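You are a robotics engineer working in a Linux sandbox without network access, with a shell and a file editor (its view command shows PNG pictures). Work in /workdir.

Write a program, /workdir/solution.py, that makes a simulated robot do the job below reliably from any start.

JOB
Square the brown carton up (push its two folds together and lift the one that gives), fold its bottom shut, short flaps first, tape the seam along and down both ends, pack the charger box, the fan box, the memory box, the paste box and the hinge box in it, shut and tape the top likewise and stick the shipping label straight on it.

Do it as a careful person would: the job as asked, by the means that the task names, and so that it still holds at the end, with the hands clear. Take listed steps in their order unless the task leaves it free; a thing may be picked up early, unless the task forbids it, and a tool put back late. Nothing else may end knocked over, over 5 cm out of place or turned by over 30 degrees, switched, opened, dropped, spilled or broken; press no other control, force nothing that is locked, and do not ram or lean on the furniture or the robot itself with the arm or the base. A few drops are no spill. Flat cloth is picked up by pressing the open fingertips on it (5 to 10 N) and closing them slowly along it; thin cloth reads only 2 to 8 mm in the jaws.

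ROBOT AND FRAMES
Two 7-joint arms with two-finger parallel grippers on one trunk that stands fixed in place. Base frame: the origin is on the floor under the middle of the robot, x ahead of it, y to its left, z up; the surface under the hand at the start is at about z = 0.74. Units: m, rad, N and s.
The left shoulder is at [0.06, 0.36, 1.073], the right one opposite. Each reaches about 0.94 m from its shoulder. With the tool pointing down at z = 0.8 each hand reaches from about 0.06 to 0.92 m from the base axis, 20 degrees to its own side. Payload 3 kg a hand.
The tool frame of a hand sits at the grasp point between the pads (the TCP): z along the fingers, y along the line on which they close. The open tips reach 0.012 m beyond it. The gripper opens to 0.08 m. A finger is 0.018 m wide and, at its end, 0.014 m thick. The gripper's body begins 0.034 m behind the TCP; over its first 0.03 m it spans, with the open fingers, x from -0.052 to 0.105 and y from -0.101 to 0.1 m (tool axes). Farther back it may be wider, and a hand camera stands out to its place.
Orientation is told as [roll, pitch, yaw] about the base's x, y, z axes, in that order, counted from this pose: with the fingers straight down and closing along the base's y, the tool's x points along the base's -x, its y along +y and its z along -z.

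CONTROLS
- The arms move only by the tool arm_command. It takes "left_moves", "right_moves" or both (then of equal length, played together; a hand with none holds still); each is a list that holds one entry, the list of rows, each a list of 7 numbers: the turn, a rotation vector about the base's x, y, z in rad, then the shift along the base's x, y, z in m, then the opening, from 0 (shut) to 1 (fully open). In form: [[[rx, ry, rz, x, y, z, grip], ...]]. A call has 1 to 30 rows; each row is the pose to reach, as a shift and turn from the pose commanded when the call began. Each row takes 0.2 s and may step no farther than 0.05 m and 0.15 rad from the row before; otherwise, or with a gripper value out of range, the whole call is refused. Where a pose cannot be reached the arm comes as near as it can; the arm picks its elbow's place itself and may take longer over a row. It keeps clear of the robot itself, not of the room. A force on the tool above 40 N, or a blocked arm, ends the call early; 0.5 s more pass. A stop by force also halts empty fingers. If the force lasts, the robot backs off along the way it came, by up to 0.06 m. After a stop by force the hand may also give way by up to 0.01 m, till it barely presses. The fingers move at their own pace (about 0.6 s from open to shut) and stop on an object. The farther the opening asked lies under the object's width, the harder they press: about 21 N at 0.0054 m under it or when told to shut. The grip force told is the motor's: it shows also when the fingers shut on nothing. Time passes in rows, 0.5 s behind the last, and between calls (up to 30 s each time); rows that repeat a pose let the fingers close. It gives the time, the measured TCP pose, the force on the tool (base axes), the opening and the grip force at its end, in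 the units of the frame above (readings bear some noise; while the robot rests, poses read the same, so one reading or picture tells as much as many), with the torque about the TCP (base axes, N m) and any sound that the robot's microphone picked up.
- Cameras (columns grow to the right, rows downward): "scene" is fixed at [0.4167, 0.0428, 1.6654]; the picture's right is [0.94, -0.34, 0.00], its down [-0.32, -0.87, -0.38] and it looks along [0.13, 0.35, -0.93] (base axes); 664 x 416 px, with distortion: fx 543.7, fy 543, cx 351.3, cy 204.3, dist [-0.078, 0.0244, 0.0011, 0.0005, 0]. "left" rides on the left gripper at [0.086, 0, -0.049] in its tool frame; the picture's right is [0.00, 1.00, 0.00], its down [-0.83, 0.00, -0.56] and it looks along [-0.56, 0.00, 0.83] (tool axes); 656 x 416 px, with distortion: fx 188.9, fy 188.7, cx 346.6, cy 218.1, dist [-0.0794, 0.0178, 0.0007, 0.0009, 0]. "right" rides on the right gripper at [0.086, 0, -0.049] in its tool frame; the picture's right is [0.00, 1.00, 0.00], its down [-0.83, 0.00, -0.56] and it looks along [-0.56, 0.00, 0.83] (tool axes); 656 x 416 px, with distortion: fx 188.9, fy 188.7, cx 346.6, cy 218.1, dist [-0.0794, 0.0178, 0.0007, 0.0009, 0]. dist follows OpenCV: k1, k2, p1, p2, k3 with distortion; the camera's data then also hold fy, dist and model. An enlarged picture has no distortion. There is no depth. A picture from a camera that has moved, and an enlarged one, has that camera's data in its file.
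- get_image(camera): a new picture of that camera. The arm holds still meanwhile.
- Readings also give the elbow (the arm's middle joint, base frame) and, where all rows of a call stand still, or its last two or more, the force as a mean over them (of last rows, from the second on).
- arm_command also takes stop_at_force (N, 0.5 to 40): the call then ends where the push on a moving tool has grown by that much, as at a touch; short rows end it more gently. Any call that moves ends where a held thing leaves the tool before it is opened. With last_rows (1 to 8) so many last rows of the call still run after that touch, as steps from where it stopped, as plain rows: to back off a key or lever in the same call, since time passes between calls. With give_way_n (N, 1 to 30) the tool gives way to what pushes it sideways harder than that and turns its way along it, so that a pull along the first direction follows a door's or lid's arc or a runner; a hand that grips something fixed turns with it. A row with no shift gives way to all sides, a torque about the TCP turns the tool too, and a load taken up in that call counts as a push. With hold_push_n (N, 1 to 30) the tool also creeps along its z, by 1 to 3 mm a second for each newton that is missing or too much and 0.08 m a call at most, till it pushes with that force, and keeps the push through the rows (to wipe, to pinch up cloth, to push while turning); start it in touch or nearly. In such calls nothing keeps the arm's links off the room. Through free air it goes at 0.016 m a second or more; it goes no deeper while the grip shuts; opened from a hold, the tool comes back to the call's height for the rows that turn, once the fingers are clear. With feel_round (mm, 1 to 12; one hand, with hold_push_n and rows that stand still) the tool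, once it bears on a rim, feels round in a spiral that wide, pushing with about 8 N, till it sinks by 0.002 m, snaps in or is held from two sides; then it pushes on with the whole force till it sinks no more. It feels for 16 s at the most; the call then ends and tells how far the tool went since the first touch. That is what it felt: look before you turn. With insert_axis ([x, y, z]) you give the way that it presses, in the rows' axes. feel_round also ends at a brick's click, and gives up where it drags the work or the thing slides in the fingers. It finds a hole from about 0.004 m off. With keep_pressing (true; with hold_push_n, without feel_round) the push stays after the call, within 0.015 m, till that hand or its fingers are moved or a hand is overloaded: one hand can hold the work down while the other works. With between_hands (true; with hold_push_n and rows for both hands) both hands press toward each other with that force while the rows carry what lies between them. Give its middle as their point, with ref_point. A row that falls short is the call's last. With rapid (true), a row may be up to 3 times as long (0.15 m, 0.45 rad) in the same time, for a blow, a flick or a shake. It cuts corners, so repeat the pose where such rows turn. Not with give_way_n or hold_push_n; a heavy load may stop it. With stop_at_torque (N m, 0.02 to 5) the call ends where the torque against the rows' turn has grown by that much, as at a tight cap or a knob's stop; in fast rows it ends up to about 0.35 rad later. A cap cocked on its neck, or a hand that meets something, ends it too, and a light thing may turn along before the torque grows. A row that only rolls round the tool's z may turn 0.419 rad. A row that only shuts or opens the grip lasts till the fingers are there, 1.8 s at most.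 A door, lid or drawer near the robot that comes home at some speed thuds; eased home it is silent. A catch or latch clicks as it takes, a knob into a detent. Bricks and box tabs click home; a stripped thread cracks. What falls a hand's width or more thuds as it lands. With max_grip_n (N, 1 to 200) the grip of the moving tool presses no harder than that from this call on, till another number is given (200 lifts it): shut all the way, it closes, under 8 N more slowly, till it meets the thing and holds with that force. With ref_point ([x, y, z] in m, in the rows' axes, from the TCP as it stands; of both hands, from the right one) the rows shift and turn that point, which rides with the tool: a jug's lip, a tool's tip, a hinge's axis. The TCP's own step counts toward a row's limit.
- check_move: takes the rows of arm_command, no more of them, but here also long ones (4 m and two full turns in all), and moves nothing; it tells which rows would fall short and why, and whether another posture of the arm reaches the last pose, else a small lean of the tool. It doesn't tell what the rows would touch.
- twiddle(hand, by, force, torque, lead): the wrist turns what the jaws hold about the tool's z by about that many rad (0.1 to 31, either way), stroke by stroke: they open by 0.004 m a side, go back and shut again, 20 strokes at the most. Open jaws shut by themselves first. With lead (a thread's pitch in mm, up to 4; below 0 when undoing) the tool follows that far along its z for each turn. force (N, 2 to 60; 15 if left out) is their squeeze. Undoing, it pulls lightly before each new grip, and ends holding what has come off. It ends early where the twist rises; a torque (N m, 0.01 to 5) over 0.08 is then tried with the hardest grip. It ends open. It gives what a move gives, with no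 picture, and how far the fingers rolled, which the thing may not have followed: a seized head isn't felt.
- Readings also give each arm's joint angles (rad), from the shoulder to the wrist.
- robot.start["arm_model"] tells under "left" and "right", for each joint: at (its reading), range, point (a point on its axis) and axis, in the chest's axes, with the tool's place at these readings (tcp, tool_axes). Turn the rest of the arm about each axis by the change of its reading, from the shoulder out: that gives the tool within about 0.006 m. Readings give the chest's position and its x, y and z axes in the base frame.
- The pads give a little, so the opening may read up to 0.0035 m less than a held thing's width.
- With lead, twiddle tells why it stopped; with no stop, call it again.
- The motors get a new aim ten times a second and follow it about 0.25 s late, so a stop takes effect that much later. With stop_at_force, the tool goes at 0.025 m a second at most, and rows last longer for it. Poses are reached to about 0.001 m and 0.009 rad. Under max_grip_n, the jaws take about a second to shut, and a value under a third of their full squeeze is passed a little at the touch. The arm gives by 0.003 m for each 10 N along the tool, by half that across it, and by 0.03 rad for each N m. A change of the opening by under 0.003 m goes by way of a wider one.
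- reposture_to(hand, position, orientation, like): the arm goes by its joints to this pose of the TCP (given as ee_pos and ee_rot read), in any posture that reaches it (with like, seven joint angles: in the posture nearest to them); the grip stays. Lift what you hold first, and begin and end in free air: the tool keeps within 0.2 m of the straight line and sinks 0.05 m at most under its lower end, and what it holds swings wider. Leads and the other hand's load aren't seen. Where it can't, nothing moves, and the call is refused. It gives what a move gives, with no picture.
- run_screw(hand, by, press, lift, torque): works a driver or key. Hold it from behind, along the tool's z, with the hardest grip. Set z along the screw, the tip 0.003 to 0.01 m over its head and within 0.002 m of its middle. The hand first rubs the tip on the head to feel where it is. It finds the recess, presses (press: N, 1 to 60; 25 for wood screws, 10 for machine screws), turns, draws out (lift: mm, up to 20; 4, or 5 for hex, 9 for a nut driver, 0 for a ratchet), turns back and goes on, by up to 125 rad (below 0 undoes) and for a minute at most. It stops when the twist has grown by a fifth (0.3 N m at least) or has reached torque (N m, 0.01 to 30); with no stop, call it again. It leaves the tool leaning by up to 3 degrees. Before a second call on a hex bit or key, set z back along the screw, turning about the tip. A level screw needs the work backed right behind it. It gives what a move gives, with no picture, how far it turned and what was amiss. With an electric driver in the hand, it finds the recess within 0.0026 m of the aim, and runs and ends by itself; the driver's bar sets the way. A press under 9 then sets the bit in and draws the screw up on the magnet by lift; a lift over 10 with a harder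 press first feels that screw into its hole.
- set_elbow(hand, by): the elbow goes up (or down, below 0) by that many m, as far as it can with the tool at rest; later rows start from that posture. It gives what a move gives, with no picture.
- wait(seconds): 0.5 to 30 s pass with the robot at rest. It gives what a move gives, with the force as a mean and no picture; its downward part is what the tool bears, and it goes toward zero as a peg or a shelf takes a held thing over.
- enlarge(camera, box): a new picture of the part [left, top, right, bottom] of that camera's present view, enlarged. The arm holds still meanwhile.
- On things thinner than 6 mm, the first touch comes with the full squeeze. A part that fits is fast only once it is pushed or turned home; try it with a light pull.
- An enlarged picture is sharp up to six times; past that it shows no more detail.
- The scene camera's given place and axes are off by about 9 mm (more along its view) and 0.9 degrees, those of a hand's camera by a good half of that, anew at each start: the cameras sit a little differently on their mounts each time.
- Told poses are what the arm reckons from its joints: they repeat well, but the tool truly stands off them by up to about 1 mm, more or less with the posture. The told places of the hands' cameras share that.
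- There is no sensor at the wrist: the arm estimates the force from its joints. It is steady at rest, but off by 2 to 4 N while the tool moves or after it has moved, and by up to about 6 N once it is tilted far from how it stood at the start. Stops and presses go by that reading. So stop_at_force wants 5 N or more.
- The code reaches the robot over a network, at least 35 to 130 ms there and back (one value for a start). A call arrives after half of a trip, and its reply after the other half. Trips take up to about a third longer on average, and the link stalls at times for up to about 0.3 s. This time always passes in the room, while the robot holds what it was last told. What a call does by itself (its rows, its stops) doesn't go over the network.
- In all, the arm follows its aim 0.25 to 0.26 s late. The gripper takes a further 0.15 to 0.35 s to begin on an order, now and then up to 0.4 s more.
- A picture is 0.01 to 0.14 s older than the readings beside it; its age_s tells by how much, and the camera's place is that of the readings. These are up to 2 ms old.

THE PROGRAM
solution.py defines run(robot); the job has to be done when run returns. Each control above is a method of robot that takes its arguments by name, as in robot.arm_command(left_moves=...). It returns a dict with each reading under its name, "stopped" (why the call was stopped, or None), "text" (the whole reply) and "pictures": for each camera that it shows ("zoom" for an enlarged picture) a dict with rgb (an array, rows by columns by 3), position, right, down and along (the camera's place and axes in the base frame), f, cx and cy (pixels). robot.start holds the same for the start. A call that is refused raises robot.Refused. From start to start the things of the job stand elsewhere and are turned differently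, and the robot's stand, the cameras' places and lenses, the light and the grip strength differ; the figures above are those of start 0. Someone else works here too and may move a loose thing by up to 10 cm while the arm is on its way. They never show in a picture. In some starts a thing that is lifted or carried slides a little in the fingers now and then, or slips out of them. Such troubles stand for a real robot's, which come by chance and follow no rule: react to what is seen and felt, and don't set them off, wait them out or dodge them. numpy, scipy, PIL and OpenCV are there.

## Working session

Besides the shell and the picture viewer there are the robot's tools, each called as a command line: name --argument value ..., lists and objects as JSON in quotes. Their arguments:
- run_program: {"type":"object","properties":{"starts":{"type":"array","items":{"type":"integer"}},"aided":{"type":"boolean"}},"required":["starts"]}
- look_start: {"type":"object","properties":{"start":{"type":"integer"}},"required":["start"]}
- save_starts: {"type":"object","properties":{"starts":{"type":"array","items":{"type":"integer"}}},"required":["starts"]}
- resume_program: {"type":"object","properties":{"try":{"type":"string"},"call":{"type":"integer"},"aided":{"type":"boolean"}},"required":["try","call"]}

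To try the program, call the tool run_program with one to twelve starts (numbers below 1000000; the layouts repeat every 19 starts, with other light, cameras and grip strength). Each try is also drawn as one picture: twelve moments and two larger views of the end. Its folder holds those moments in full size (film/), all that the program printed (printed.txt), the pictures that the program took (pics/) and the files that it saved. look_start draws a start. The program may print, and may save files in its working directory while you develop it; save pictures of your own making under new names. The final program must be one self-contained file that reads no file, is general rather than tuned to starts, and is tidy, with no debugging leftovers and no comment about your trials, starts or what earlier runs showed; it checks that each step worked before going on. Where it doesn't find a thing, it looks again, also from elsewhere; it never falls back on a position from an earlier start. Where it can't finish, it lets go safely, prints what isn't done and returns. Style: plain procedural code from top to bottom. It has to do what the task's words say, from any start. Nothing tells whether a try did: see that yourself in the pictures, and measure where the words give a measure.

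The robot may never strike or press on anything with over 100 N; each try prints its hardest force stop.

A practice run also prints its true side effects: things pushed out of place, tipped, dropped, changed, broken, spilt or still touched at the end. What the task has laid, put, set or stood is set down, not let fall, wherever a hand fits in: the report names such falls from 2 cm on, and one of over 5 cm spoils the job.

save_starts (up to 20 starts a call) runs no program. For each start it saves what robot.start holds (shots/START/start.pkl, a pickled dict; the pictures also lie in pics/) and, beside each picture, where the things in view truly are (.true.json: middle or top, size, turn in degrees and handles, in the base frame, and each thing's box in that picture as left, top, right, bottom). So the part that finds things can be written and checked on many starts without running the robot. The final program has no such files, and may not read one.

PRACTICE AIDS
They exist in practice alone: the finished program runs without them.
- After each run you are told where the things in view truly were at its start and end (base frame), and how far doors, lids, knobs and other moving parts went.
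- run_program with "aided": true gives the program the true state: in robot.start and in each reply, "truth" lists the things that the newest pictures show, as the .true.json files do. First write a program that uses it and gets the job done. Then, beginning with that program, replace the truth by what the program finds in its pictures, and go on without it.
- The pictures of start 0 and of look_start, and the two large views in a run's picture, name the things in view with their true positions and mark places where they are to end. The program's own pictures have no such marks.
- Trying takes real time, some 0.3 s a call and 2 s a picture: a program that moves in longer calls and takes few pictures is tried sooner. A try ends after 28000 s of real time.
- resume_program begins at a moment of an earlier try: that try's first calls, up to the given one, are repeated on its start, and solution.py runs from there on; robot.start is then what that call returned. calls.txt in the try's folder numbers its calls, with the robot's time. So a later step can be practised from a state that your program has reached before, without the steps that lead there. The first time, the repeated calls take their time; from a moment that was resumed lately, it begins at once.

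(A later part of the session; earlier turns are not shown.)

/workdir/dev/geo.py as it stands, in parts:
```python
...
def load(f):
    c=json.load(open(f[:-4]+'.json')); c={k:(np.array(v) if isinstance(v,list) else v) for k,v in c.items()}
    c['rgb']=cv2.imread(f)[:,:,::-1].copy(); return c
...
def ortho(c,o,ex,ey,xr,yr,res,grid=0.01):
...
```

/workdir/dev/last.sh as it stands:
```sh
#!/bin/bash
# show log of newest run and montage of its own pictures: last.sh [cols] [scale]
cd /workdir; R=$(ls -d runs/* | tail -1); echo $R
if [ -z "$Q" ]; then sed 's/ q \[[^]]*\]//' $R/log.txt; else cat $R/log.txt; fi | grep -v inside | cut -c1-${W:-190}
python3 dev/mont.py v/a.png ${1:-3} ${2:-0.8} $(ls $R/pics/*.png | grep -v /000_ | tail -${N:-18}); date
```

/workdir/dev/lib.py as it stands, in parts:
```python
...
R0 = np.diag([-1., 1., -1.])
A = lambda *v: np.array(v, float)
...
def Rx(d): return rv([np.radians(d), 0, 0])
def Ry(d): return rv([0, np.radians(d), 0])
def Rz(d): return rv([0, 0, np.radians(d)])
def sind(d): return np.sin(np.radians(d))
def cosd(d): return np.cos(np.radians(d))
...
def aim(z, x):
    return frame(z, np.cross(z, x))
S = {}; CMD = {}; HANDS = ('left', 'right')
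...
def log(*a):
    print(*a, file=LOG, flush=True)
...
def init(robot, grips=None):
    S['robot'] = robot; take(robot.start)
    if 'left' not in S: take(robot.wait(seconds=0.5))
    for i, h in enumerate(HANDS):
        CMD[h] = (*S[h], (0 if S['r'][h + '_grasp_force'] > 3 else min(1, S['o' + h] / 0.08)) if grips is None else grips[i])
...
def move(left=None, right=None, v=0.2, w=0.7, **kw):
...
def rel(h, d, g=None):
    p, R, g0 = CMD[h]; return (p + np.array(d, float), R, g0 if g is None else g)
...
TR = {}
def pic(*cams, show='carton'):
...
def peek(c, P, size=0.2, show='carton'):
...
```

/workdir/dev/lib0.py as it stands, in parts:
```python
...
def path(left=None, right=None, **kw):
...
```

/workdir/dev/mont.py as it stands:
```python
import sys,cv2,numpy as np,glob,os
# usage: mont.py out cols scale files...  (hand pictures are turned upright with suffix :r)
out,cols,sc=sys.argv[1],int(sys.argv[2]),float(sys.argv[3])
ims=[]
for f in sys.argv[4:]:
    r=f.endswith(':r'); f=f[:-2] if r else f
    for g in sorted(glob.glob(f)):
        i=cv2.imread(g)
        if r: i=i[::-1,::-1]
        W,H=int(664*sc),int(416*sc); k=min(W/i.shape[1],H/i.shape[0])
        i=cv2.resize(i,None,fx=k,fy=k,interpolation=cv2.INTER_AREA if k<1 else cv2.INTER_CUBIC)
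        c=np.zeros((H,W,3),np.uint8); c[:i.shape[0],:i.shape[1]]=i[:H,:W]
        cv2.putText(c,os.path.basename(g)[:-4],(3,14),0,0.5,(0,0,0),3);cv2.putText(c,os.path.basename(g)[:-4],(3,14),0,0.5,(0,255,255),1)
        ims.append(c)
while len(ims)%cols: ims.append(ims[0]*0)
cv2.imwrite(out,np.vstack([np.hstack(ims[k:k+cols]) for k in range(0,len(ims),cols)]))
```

resume_program --try "008_start1" --call 13 --aided true

```text
start 1: the program ran to its end; ended at 68 s after 33 calls; force stops 0; side effects: px gun is still touched; picture: runs/009_start1/film.png
truly, at the start (base frame, m): charger box middle [0.722, 0.395, 0.755], turned 28.0 degrees; brown carton inside top [0.473, 0.215, 0.818], turned -90.0 degrees; fan box middle [0.698, 0.235, 0.751], turned -88.0 degrees; memory box middle [0.698, 0.135, 0.749], turned -89.0 degrees; paste box middle [0.659, 0.029, 0.752], turned -92.0 degrees; hinge box middle [0.731, -0.008, 0.752], turned -15.0 degrees; shipping label middle [0.523, 0.44, 0.815], turned -90.0 degrees; brown carton back top flap middle [0.597, 0.065, 0.751], turned to 0.0 degrees (shut 90.0, open 0.0); brown carton back wall middle [0.513, 0.065, 0.751], turned to 178.0 degrees (shut 90.0, open 0.0); red tape gun middle [0.552, -0.161, 0.769], turned 10.0 degrees; carton leaflet middle [0.897, 0.14, 0.873], turned -90.0 degrees; brown carton front top flap middle [0.597, 0.215, 0.742], turned to 0.0 degrees (shut 90.0, open 0.0); label feeder middle [0.549, 0.44, 0.777], turned -90.0 degrees; brown carton back bottom flap middle [0.429, 0.065, 0.751], turned to 0.0 degrees (shut 90.0, open 0.0); brown carton left top flap middle [0.593, 0.25, 0.748], turned to 0.0 degrees (shut 90.0, open 0.0); brown carton left wall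 middle [0.513, 0.25, 0.748], turned to 2.0 degrees (shut 90.0, open 0.0)
truly, at the end (base frame, m): brown carton middle [0.513, 0.215, 0.742], turned -90.0 degrees; charger box middle [0.722, 0.395, 0.755], turned 28.0 degrees; brown carton inside top [0.473, 0.215, 0.818], turned -90.0 degrees; fan box middle [0.698, 0.235, 0.751], turned -88.0 degrees; memory box middle [0.698, 0.135, 0.749], turned -89.0 degrees; paste box middle [0.659, 0.029, 0.752], turned -92.0 degrees; hinge box middle [0.731, -0.008, 0.752], turned -15.0 degrees; shipping label middle [0.523, 0.44, 0.815], turned -90.0 degrees; red tape gun middle [0.387, 0.25, 0.934], turned 0.0 degrees; brown carton left bottom flap middle [0.433, 0.25, 0.748], turned to 0.0 degrees (shut 90.0, open 0.0); brown carton front bottom flap middle [0.429, 0.215, 0.742], turned to 0.0 degrees (shut 90.0, open 0.0); brown carton left wall middle [0.513, 0.25, 0.748], turned to 2.0 degrees (shut 90.0, open 0.0); brown carton back bottom flap middle [0.429, 0.065, 0.751], turned to 0.0 degrees (shut 90.0, open 0.0); brown carton back wall middle [0.513, 0.065, 0.751], turned to 178.0 degrees (shut 90.0, open 0.0); brown carton left top flap middle [0.593, 0.25, 0.748], turned to 0.0 degrees (shut 90.0, open 0.0); brown carton front top flap middle [0.597, 0.215, 0.742], turned to 0.1 degrees (shut 90.0, open 0.0)
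truly, parts that move: brown carton back top flap turns from 90 (shut) to 0 (open) degrees: 0 at the start, 0 to 0 on the way, 0 at the end; brown carton back wall turns from 90 (shut) to 0 (open) degrees: 178 at the start, 178 to 178 on the way, 178 at the end; brown carton front top flap turns from 90 (shut) to 0 (open) degrees: 0 at the start, 0 to 0.1 on the way, 0.1 at the end; brown carton back bottom flap turns from 90 (shut) to 0 (open) degrees: 0 at the start, 0 to 0 on the way, 0 at the end; brown carton left top flap turns from 90 (shut) to 0 (open) degrees: 0 at the start, 0 to 0 on the way, 0 at the end; brown carton left wall turns from 90 (shut) to 0 (open) degrees: 2 at the start, 2 to 2 on the way, 2 at the end; brown carton right wall turns from 90 (shut) to 0 (open) degrees: 2 at the start, 2 to 2 on the way, 2 at the end; brown carton right bottom flap turns from 90 (shut) to 0 (open) degrees: -0 at the start, -0 to -0 on the way, -0 at the end
```

```bash
cd /workdir; N=9 dev/last.sh | grep -v peek#; head -20 $(ls -d runs/* | tail -1)/calls.txt | tr '\n' ';'
```

```text
runs/009_start1
#1 t26 l p [0.4496 0.4198 1.1495] err [-0.4 -0.2 -0.5] 0.6 F [-0.1, 1.6, -0.5] o 0.08 
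#2 t28 l p [0.2993 0.4203 1.2488] err [-0.7  0.3 -1.2] 0.6 F [-0.5, 2.1, -0.6] o 0.08 
#3 t29 r p [0.5193 0.1381 0.9842] err [0.6 0.1 0.3] 0.5 F [-3.2, -1.6, -8.8] o 0.0219 
#4 t31 r p [0.5188 0.1383 0.9536] err [ 0.1  0.3 -0.3] 0.5 F [-2.7, 0.3, -7.4] o 0.0219 
#5 t32 r p [0.5189 0.1387 0.9482] err [0.2 0.7 2.3] 0.4 F [-2.5, -0.1, -1.5] o 0.0219 
#6 wait FL [-1.4, 0.5, -0.5] [0.01, -0.14, 0.01] FR [-2.2, 0.1, -1.5] [0.41, 0.0, -0.3]
#7 t35 r p [0.4997 0.1382 0.9479] err [1.  0.2 2. ] 0.7 F [-2.4, -1.0, -1.6] o 0.0219 
#8 t36 r p [0.4992 0.1385 0.9477] err [0.5 0.5 4.8] 0.9 F [-3.6, -1.6, 5.2] o 0.0219 
#9 wait FL [-0.3, -0.2, -0.5] [0.06, -0.12, 0.0] FR [-3.5, -1.7, 5.2] [0.5, -0.36, -0.49]
#10 t39 r p [0.4797 0.1383 0.9472] err [1.  0.3 4.3] 1.1 F [-2.1, 0.2, 4.1] o 0.022 
#11 t40 r p [0.4793 0.139  0.9473] err [0.6 1.  7.4] 1.2 F [-3.5, -1.0, 10.7] o 0.022 
#12 wait FL [-0.9, 0.5, -0.7] [-0.02, -0.1, 0.0] FR [-3.9, -0.9, 11.0] [0.27, -0.46, -0.57]
#13 t43 r p [0.4605 0.1385 0.9447] err [1.8 0.5 4.8] 1.6 F [-1.8, -0.3, 6.1] o 0.0227 
#14 t44 r p [0.4396 0.1379 0.9677] err [ 0.9 -0.1 -0.2] 0.5 F [-3.3, -1.2, -8.4] o 0.022 
      C [0.513, 0.215, 0.742] yaw -90.0 tilt 0 [0.74, 0.743] 
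      red tape gun [0.47, 0.139, 0.935] yaw 0.0 tilt 90 [0.769, 1.101] 
#17 t48 r p [0.3481 0.1384 0.9568] err [0.4 0.4 0.7] 0.7 F [-3.8, -1.1, -7.0] o 0.0219 
      C [0.513, 0.215, 0.742] yaw -90.0 tilt 0 [0.74, 0.743] 
      red tape gun [0.388, 0.14, 0.936] yaw 0.0 tilt 90 [0.778, 1.094] 
#19 t50 r p [0.5198 0.2474 0.9837] err [ 1.1 -0.6 -0.2] 0.4 F [-3.0, -2.0, -7.6] o 0.0219 
#20 t51 r p [0.5194 0.2476 0.9525] err [ 0.7 -0.4  0.6] 0.4 F [-3.7, -1.5, -6.9] o 0.0219 
#21 t52 r p [0.5193 0.248  0.9454] err [0.6 0.  1.5] 0.2 F [-3.7, -0.4, -3.3] o 0.0219 
#22 wait FL [-0.2, 1.0, -2.4] [0.1, -0.14, -0.07] FR [-3.8, 0.0, -0.7] [0.27, -0.03, -0.37]
#23 t55 r p [0.4991 0.2486 0.9455] err [0.4 0.6 1.6] 0.3 F [-1.6, 0.1, -4.2] o 0.0219 
#24 t56 r p [0.4987 0.2489 0.9452] err [-0.   0.9  4.3] 0.5 F [-2.6, -0.5, 2.1] o 0.0219 
#25 wait FL [-0.6, 1.3, -2.1] [0.06, -0.14, -0.13] FR [-2.7, -0.4, 1.8] [0.44, -0.17, -0.41]
#26 t59 r p [0.4798 0.2487 0.9448] err [1.1 0.7 3.9] 0.8 F [-1.0, -0.6, 1.9] o 0.022 
#27 t60 r p [0.479  0.249  0.9444] err [0.3 1.  6.5] 1.0 F [-2.3, -1.2, 7.2] o 0.022 
#28 wait FL [-1.2, 2.0, -1.9] [0.01, -0.13, -0.04] FR [-2.3, -1.5, 6.9] [0.4, -0.52, -0.5]
#29 t63 r p [0.4593 0.2497 0.944 ] err [0.6 1.7 6.1] 1.3 F [-0.9, -1.0, 5.2] o 0.022 
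#30 t65 r p [0.4388 0.2483 0.9656] err [ 0.1  0.3 -0.3] 0.4 F [-1.4, 0.2, -9.4] o 0.022 
      C [0.513, 0.215, 0.742] yaw -90.0 tilt 0 [0.74, 0.743] 
      red tape gun [0.469, 0.25, 0.933] yaw 0.0 tilt 90 [0.767, 1.098] 
#32 t68 r p [0.3479 0.2484 0.9545] err [0.2 0.4 0.4] 0.5 F [-2.5, -0.6, -7.9] o 0.0219 
      C [0.513, 0.215, 0.742] yaw -90.0 tilt 0 [0.74, 0.743] 
      red tape gun [0.387, 0.25, 0.934] yaw 0.0 tilt 90 [0.776, 1.092] 
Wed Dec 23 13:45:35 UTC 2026
1 3.0 s arm_command;2 5.0 s arm_command;3 6.1 s wait;4 6.2 s get_image;5 7.6 s arm_command;6 7.7 s get_image;7 10.3 s arm_command;8 11.9 s wait;9 12.0 s get_image;10 12.1 s get_image;11 15.7 s wait;12 18.8 s arm_command;13 22.6 s arm_command;14 26.4 s arm_command;15 28.0 s arm_command;16 29.4 s arm_command;17 30.6 s arm_command;18 31.6 s arm_command;19 33.2 s wait;20 34.8 s arm_command;
```

View /workdir/v/a.png

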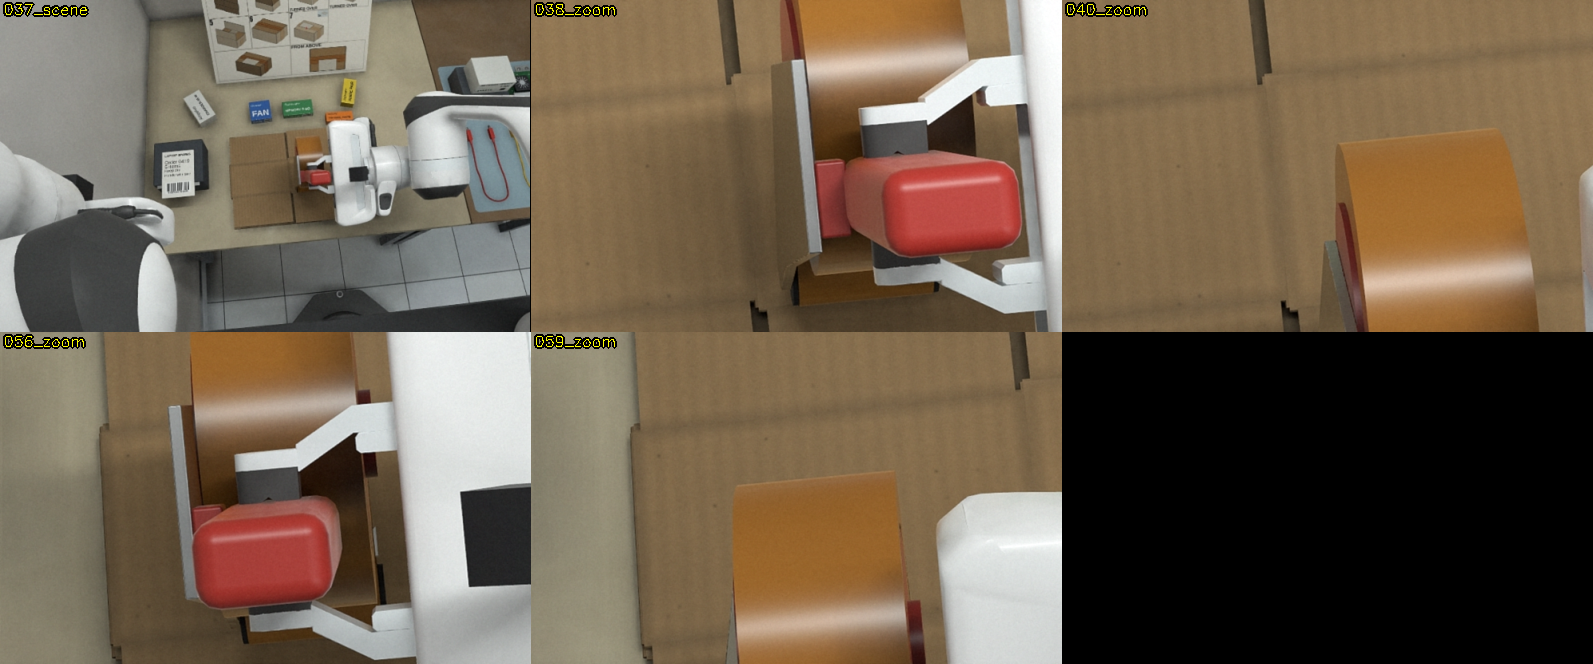

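```bash
cd /workdir
cat > dev/steps.py <<'EOF'
ZT = 0.74
def flat_truth():
    T = {t['name']: t for t in S['robot'].start['truth']}['brown carton inside']
    yaw = T['yaw'] + 90; G = Rz(yaw)
    return A(*T['top'][:2], ZT) + G @ A(0.04, -0.075, 0), yaw
def drag(c, yaw, c2):
    def P(c, yaw, s, z): return (c + Rz(yaw) @ A(0, s, z), Rz(yaw) @ R0, 0)
    move(left=P(c, yaw, 0.14, 0.12), right=P(c, yaw, -0.11, 0.12))
    move(left=P(c, yaw, 0.14, 0.03), right=P(c, yaw, -0.11, 0.03), v=0.12)
    move(left=P(c, yaw, 0.14, 0.017), right=P(c, yaw, -0.11, 0.020), v=0.02)
    move(left=[P(c+(c2-c)*k, yaw*(1-k), 0.14, 0.017) for k in (.25,.5,.75,1)], right=[P(c+(c2-c)*k, yaw*(1-k), -0.11, 0.020) for k in (.25,.5,.75,1)], v=0.06)
    move(left=rel('left', 0.12*Z), right=rel('right', 0.12*Z))
def square(c, yend, over):
    RL = Rx(-8) @ aim(-Z, Y); RR = Rx(10) @ aim(-Z, -Y); e = A(-0.009, 0, 0.0122)
    x = c[0]; yl = c[1] + 0.185; yr = c[1] - 0.185
    L = lambda y, z, R=RL: (A(x, y, z) - R @ e, R, 0.4)
    Rr = lambda y, z, R=RR: (A(x, y, z) - R @ e, R, 0.4)
    move(left=L(yl+0.006,0.86), right=Rr(yr-0.006,0.86))
    move(left=L(yl+0.006,0.75), right=Rr(yr-0.006,0.75), v=0.1)
    move(left=L(yl+0.006,0.7405), right=Rr(yr-0.006,0.741), v=0.015)
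    zl = (S['left'][0] + RL @ e)[2] + 0.0005; zr = (S['right'][0] + RR @ e)[2] + 0.0056; log('zl', zl, 'zr', zr)
    move(left=L(yl+0.006,zl), right=Rr(yr-0.006,zr), v=0.03)
    sq = 0.0035
    move(left=L(yl-sq,zl), right=Rr(yr+sq,zr), v=0.02)
    def at(a):
        y = yl + (yend + 0.11 - yl) * (1 - cosd(min(a, 80))) / (1 - cosd(80))
        pre = np.interp(a, [10, 60, 90, 110, 130], [0, 0.001, 0.005, 0.004, 0.002])
        push = np.interp(a, [60, 90, 110, 130], [sq, 0.002, 0.001, 0.0])
        r = Rr(y - 0.22 - 0.15*cosd(a) + push, zr + 0.15*(sind(a) - sind(2)) - pre)
        back = max(0.0035*sind(a), 0.0163 + 0.0035/sind(a) - 0.05*cosd(a)/sind(a))
        l = L(y - push + back, zl + np.interp(a, [10, 40], [0, 0.0005]))
        return l, r
    def sweep(As): move(left=[at(a)[0] for a in As], right=[at(a)[1] for a in As])
    sweep([3,4,5,6,8,10,12,15,18,21]); sweep(range(24,41,3)); sweep(range(42,61,3)); sweep(range(63,76,3)); peek('scene', c+0.07*Z, 0.5)
    sweep(range(78,91,2)); peek('scene', c+0.07*Z, 0.5)
    move(left=[rel('left', [0,0.02,0.003]), rel('left', [0,0.04,0.2])], v=0.08); peek('scene', c+0.07*Z, 0.5)
    for a0 in range(90, over, 10):
        move(right=[at(a)[1] for a in range(a0+2, a0+11, 2)])
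    peek('scene', c+0.07*Z, 0.5)
    for a0 in range(over, 80, -10):
        move(right=[(at(a)[1][0] + A(0,0,np.interp(a,[90,110,130],[0.004,0.002,0])), RR) for a in range(a0-2, a0-11, -2)])
    move(right=rel('right', [0,-0.03,0.02]), v=0.03); peek('scene', c+0.07*Z, 0.5)
EOF
cat dev/lib.py dev/steps.py > solution.py; cat >> solution.py <<'EOF'
def run(robot):
    init(robot)
    c, yaw = flat_truth(); c2 = A(0.47,0.125,ZT)
    drag(c, yaw, c2); pic('scene')
    c2[1] = TR['C inside']['top'][1]-0.075
    square(c2, 0.12, 130)
EOF
```

```text
(no output)
```

```bash
cd /workdir; python3 - <<'EOF'
import sys; sys.path.insert(0,'dev')
from geo import *
c=load('runs/003_start1/pics/014_left.png')
A=ortho(c,[0,0,0.74],[0,-1,0],[1,0,0],(-.65,.1),(.25,1.15),0.001,0.05)
c=load('runs/002_start1/pics/010_right.png')
B=ortho(c,[0,0,0.74],[0,-1,0],[1,0,0],(-.15,.6),(.25,1.15),0.001,0.05)
cv2.imwrite('v/a.png',np.hstack([A,B]))
EOF
```

```text
(no output)
```

View /workdir/v/a.png

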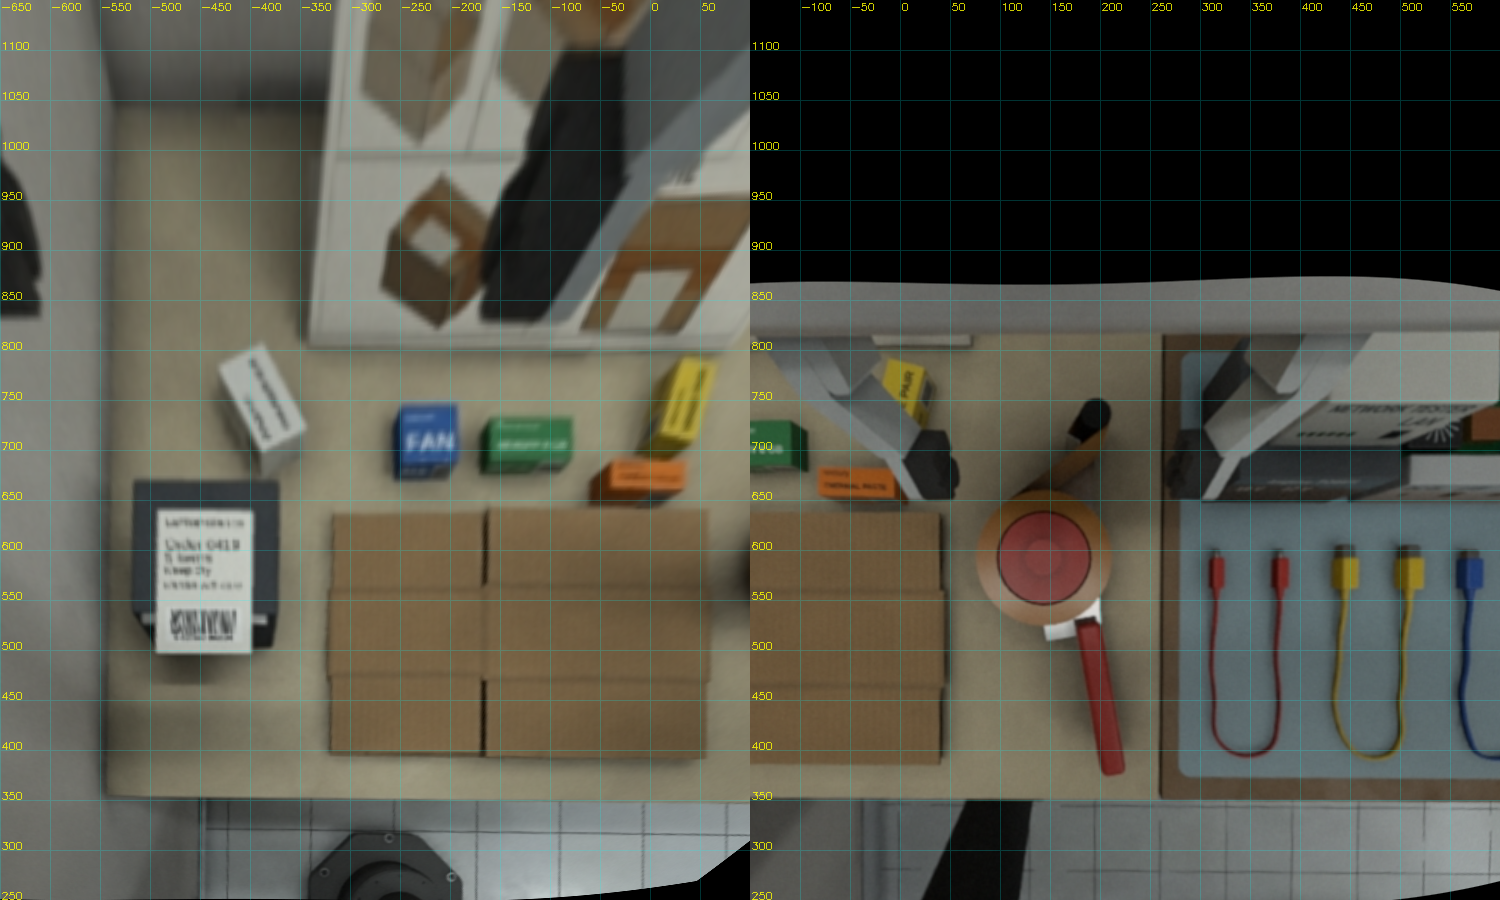

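```bash
cd /workdir
python3 - <<'EOF'
s=open('/workdir/dev/steps.py').read()
s=s[:s.index('def square')]+'''
def square(c, goal, over):
    e = A(0.009, 0, 0.0122); off = -0.026
    def hand(s, P, lean, D=np.eye(3)):
        R = D @ Rx(-s*lean) @ aim(-Z, -s*Y); return (P - R @ e, R, 0.05)
    x = c[0] + off; yl = c[1] + 0.185; yr = c[1] - 0.185
    L = lambda y, z: hand(1, A(x, y, z), 8)
    Rr = lambda y, z: hand(-1, A(x, y, z), 10)
    move(left=L(yl+0.006,0.86), right=Rr(yr-0.006,0.86))
    move(left=L(yl+0.006,0.75), right=Rr(yr-0.006,0.75), v=0.1)
    move(left=L(yl+0.006,0.7405), right=Rr(yr-0.006,0.741), v=0.015)
    zl = (S['left'][0] + S['left'][1] @ e)[2] + 0.0005; zr = (S['right'][0] + S['right'][1] @ e)[2] + 0.0056; log('zl', zl, 'zr', zr)
    move(left=L(yl+0.006,zl), right=Rr(yr-0.006,zr), v=0.03)
    sq = 0.004
    move(left=L(yl-sq,zl), right=Rr(yr+sq,zr), v=0.02)
    move(right=[Rr(yl - 0.22 - 0.15*cosd(a) + sq, zr + 0.15*(sind(a) - sind(2))) for a in (3,4,5,6,8,10,12,15,18,21,24)])
    diag = lambda a: np.sqrt(.22**2 + .15**2 + 2*.22*.15*cosd(a))
    def both(m, a, tilt, ll, lr, up):
        D = Ry(up) @ Rx(-tilt); h = diag(a)/2 - np.interp(a, [24, 90, 130], [sq, 0.002, 0])
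        return [hand(s, m + D @ A(off, s*h, 0), l, Ry(up)) for s, l in ((1, ll), (-1, lr))]
    def sweep(k0, k1, n):
        K = [A(*k0) + (A(*k1) - A(*k0)) * i / n for i in range(1, n + 1)]
        P = [both(k[:3], *k[3:]) for k in K]; move(left=[p[0] for p in P], right=[p[1] for p in P])
        peek('scene', c+0.12*Z, 0.7)
    t0 = np.degrees(np.arctan2(.15*sind(24), .22+.15*cosd(24)))
    K = [(c[0], yl - (.22+.15*cosd(24))/2, zl + .075*sind(24), 24, t0, 8, 10, 0),
         (c[0], goal[1]-0.02, 0.88, 30, 9, 18, 18, 0),
         (goal[0], goal[1]-0.03, 0.94, 75, -5, 62, 62, 0),
         (goal[0], goal[1]-0.02, 0.94, 80, -5, 64, 64, 90),
         (goal[0], goal[1], 0.867, over, -12, 66, 66, 90),
         (goal[0], goal[1], 0.863, over-15, -12, 66, 66, 90),
         (goal[0], goal[1], 0.863, 75, -12, 66, 66, 90)]
    for k0, k1, n in zip(K, K[1:], (12, 20, 25, 20, 10, 20)): sweep(k0, k1, n)
'''
open('/workdir/dev/steps.py','w').write(s)
EOF
cat dev/lib.py dev/steps.py > solution.py; cat >> solution.py <<'EOF'
def run(robot):
    init(robot)
    c, yaw = flat_truth(); c2 = A(0.44,0.11,ZT)
    drag(c, yaw, c2); pic('scene')
    c2[:2] = A(*TR['C inside']['top'][:2])+[0.04,-0.075]
    square(c2, A(0.46,0.08), 130)
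EOF
```

```text
(no output)
```

run_program --starts '[13]' --aided true

```text
start 13: the program ran to its end; ended at 46 s after 25 calls; force stops 1, the hardest at 40 N; side effects: none; picture: runs/010_start13/film.png
truly, at the start (base frame, m): brown carton middle [0.477, 0.163, 0.742], turned -69.0 degrees; charger box middle [0.714, 0.407, 0.755], turned -72.0 degrees; brown carton inside top [0.44, 0.149, 0.818], turned -69.0 degrees; fan box middle [0.739, 0.224, 0.751], turned -98.0 degrees; memory box middle [0.667, 0.14, 0.749], turned -83.0 degrees; paste box middle [0.739, 0.104, 0.752], turned -70.0 degrees; hinge box middle [0.735, -0.013, 0.752], turned 29.0 degrees; shipping label middle [0.48, 0.459, 0.815], turned -92.0 degrees; label feeder middle [0.506, 0.458, 0.777], turned -92.0 degrees; brown carton left top flap middle [0.538, 0.225, 0.748], turned to 0.0 degrees (shut 90.0, open 0.0); brown carton left wall middle [0.464, 0.196, 0.748], turned to 2.0 degrees (shut 90.0, open 0.0); brown carton back top flap middle [0.609, 0.054, 0.751], turned to 0.0 degrees (shut 90.0, open 0.0); brown carton front top flap middle [0.555, 0.194, 0.742], turned to 0.0 degrees (shut 90.0, open 0.0); brown carton left bottom flap middle [0.389, 0.167, 0.748], turned to 0.0 degrees (shut 90.0, open 0.0); brown carton back wall middle [0.531, 0.024, 0.751], turned to 178.0 degrees (shut 90.0, open 0.0); red tape gun middle [0.552, -0.161, 0.769], turned 10.0 degrees
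truly, at the end (base frame, m): brown carton middle [0.404, 0.133, 0.861], turned -136.0 degrees; charger box middle [0.714, 0.407, 0.755], turned -72.0 degrees; brown carton inside top [0.458, 0.078, 0.901], turned -136.0 degrees; fan box middle [0.739, 0.224, 0.751], turned -98.0 degrees; memory box middle [0.667, 0.14, 0.749], turned -83.0 degrees; paste box middle [0.739, 0.104, 0.752], turned -70.0 degrees; hinge box middle [0.735, -0.013, 0.752], turned 29.0 degrees; shipping label middle [0.48, 0.459, 0.815], turned -92.0 degrees; brown carton right wall middle [0.377, 0.0, 0.861], turned to 89.6 degrees (shut 90.0, open 0.0); brown carton left wall middle [0.538, 0.155, 0.861], turned to 89.6 degrees (shut 90.0, open 0.0); brown carton right bottom flap middle [0.377, 0.0, 0.941], turned to 0.0 degrees (shut 90.0, open 0.0); brown carton left bottom flap middle [0.538, 0.155, 0.941], turned to 0.0 degrees (shut 90.0, open 0.0); brown carton back wall middle [0.51, 0.022, 0.861], turned to 90.4 degrees (shut 90.0, open 0.0); brown carton front bottom flap middle [0.404, 0.133, 0.945], turned to 0.1 degrees (shut 90.0, open 0.0); brown carton back bottom flap middle [0.51, 0.022, 0.945], turned to 0.0 degrees (shut 90.0, open 0.0); brown carton right top flap middle [0.377, 0.0, 0.782], turned to -0.0 degrees (shut 90.0, open 0.0)
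truly, parts that move: brown carton left top flap turns from 90 (shut) to 0 (open) degrees: 0 at the start, 0 to 0 on the way, 0 at the end; brown carton left wall turns from 90 (shut) to 0 (open) degrees: 2 at the start, 2 to 131.9 on the way, 89.6 at the end; brown carton back top flap turns from 90 (shut) to 0 (open) degrees: 0 at the start, 0 to 0 on the way, 0 at the end; brown carton front top flap turns from 90 (shut) to 0 (open) degrees: 0 at the start, 0 to 0.1 on the way, 0.1 at the end; brown carton left bottom flap turns from 90 (shut) to 0 (open) degrees: 0 at the start, 0 to 0 on the way, 0 at the end; brown carton back wall turns from 90 (shut) to 0 (open) degrees: 178 at the start, 48.1 to 178 on the way, 90.4 at the end; brown carton right bottom flap turns from 90 (shut) to 0 (open) degrees: -0 at the start, -0 to -0 on the way, 0 at the end; brown carton back bottom flap turns from 90 (shut) to 0 (open) degrees: 0 at the start, 0 to 0 on the way, 0 at the end
```

```bash
cd /workdir; Q=1 N=6 dev/last.sh | tail -n +16
```

```text
#8 t14 l p [0.4174 0.3086 0.7609] err [ 0.4 -0.   0.1] 0.1 F [0.3, -0.6, 0.1] o 0.004 q [-0.2   0.33  0.36  2.77  0.5   0.04  1.22] 
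#8 t14 r p [ 0.417  -0.0945  0.7606] err [0.  0.5 0.1] 0.3 F [-1.5, 0.2, 0.9] o 0.004 q [0.54 0.43 0.17 2.53 0.75 0.1  1.51] 
#9 t15 l p [0.417  0.3087 0.7544] err [0.  0.1 3.1] 0.1 F [1.1, 0.9, -0.2] o 0.004 q [-0.2   0.36  0.36  2.76  0.51  0.02  1.21] stopped in row 4 (right hand): the force on the tool passed i
#9 t15 r p [ 0.4175 -0.0952  0.7535] err [ 0.5 -0.2  2. ] 0.3 F [0.8, 0.0, 0.2] o 0.004 q [0.52 0.45 0.19 2.52 0.76 0.08 1.5 ] stopped in row 4 (right hand): the force on the tool passed its
zl 0.7440540458017142 zr 0.7486863404131875
#10 t16 l p [0.4171 0.3087 0.7543] err [ 0.1  0.1 -0.6] 0.1 F [1.2, 0.6, -0.3] o 0.004 q [-0.2   0.36  0.36  2.76  0.5   0.02  1.21] 
#10 t16 r p [ 0.4168 -0.095   0.7588] err [-0.2 -0.  -0.3] 0.3 F [1.2, 1.9, -1.1] o 0.004 q [0.53 0.44 0.18 2.53 0.75 0.09 1.51] 
#11 t17 l p [0.417  0.3026 0.7547] err [ 0.   4.  -0.2] 0.6 F [1.3, 12.6, -1.3] o 0.0042 q [-0.17  0.36  0.36  2.76  0.51  0.02  1.23] 
#11 t17 r p [ 0.4172 -0.0891  0.7582] err [ 0.2 -4.1 -0.9] 0.2 F [1.2, -11.3, -0.1] o 0.004 q [0.56 0.44 0.15 2.52 0.74 0.1  1.54] 
#12 t20 r p [ 0.417  -0.0759  0.8155] err [ 0.  -3.9  0.6] 0.2 F [-0.3, -9.9, 2.6] o 0.0042 q [0.71 0.26 0.01 2.57 0.58 0.24 1.72] 
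#13 t23 l p [0.4171 0.2452 0.8606] err [ 0.1 -0.1 -0.8] 0.2 F [-0.1, 3.3, -2.3] o 0.004 q [-0.33 -0.05  0.65  2.79  0.87  0.44  1.08] 
#13 t23 r p [ 0.4167 -0.1253  0.9158] err [-0.3 -0.  -0.4] 0.4 F [1.5, -2.1, -0.6] o 0.004 q [ 0.59 -0.11 -0.03  2.7   0.61  0.45  1.6 ] 
  peek#15 bbf=0.0 bw=140.3 fbf=0.1 lbf=0.0 ltf=0.0 lw=39.7 rbf=0.0 rw=39.7
      C [0.436, 0.124, 0.835] yaw -90.0 tilt 13 [0.81, 0.859] 
#16 t28 l p [0.4343 0.2104 0.9499] err [ 0.3  0.1 -0.6] 0.1 F [1.6, 0.3, 1.0] o 0.004 q [-0.39 -0.1   0.39  2.68  1.32  1.19  0.6 ] 
#16 t28 r p [ 0.434  -0.1107  0.9253] err [ 0.  -0.4  0.2] 0.2 F [0.8, -0.9, 0.4] o 0.004 q [ 0.55  0.02 -0.25  2.63  1.58  1.    0.56] 
  peek#17 bbf=0.0 bw=101.0 fbf=0.1 lbf=0.0 ltf=0.0 lw=79.0 rbf=0.0 rw=79.0
      C [0.448, 0.107, 0.884] yaw -94.0 tilt 38 [0.809, 0.958] 
#18 t34 l p [0.4696 0.2161 0.9654] err [ 0.   0.5 -0.6] 0.3 F [0.6, -0.2, -0.9] o 0.004 q [-0.37  0.41  0.25  2.21  1.01  1.78  2.07] 
#18 t34 r p [ 0.4449 -0.0956  0.9663] err [-0.1 -0.   0.3] 0.3 F [0.5, -2.3, -1.0] o 0.004 q [ 0.43  0.37 -0.3   2.28  1.35  1.8   2.03] 
  peek#19 bbf=0.0 bw=96.3 fbf=0.1 lbf=0.0 ltf=0.0 lw=83.7 rbf=0.0 rw=83.7
      C [0.402, 0.115, 0.949] yaw -128.0 tilt 99 [0.899, 1.0] 
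#20 t38 l p [0.4742 0.1778 0.892 ] err [-0.1  0.5 -1. ] 0.2 F [-0.4, 0.7, 0.8] o 0.004 q [-0.3   0.6   0.27  2.17  1.06  1.64  1.99] 
#20 t38 r p [ 0.4393 -0.0173  0.8989] err [0.1 0.  5.9] 0.7 F [-2.1, -5.9, 14.5] o 0.0056 q [ 0.49  0.55 -0.18  2.21  1.52  1.7   1.95] 
  peek#21 bbf=0.0 bw=48.1 fbf=0.1 lbf=0.0 ltf=0.0 lw=131.9 rbf=0.0 rw=131.9
      C [0.384, 0.101, 0.871] yaw -146.0 tilt 95 [0.825, 0.917] 
#22 t41 l p [0.4787 0.1958 0.8889] err [ 0.6  0.3 -0.1] 0.2 F [0.8, -0.3, 0.1] o 0.0042 q [-0.32  0.61  0.25  2.14  1.03  1.66  1.99] 
#22 t41 r p [ 0.4349 -0.0354  0.8885] err [-0.4  0.1 -0.5] 0.2 F [1.7, -0.4, -0.6] o 0.004 q [ 0.49  0.56 -0.22  2.23  1.5   1.72  1.92] 
  peek#23 bbf=0.0 bw=62.8 fbf=0.1 lbf=0.0 ltf=0.0 lw=117.2 rbf=0.0 rw=117.2
      C [0.39, 0.116, 0.867] yaw -144.0 tilt 92 [0.821, 0.913] 
#24 t46 l p [0.4832 0.2246 0.8898] err [ -3.9 -12.9   0.8] 0.8 F [1.6, -1.9, 1.0] o 0.004 q [-0.28  0.62  0.15  2.1   1.    1.74  1.98] stopped in row 18 (left hand): the arm was blocked (fo
#24 t46 r p [ 0.4276 -0.0691  0.8887] err [ 1.2  8.4 -0.3] 0.3 F [-0.4, 0.4, 0.7] o 0.004 q [ 0.45  0.54 -0.25  2.27  1.44  1.75  1.89] stopped in row 18 (left hand): the arm was blocked (fo
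     the left forearm leant on something, up to 39 N 
     hardest press of base, trunk or arm so far 38 N
  peek#25 bbf=0.0 bw=90.4 fbf=0.1 lbf=0.0 lw=89.6 rbf=0.0 rtf=-0.0 rw=89.6
      C [0.404, 0.133, 0.861] yaw -136.0 tilt 90 [0.816, 0.907] 
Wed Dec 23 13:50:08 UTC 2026
```

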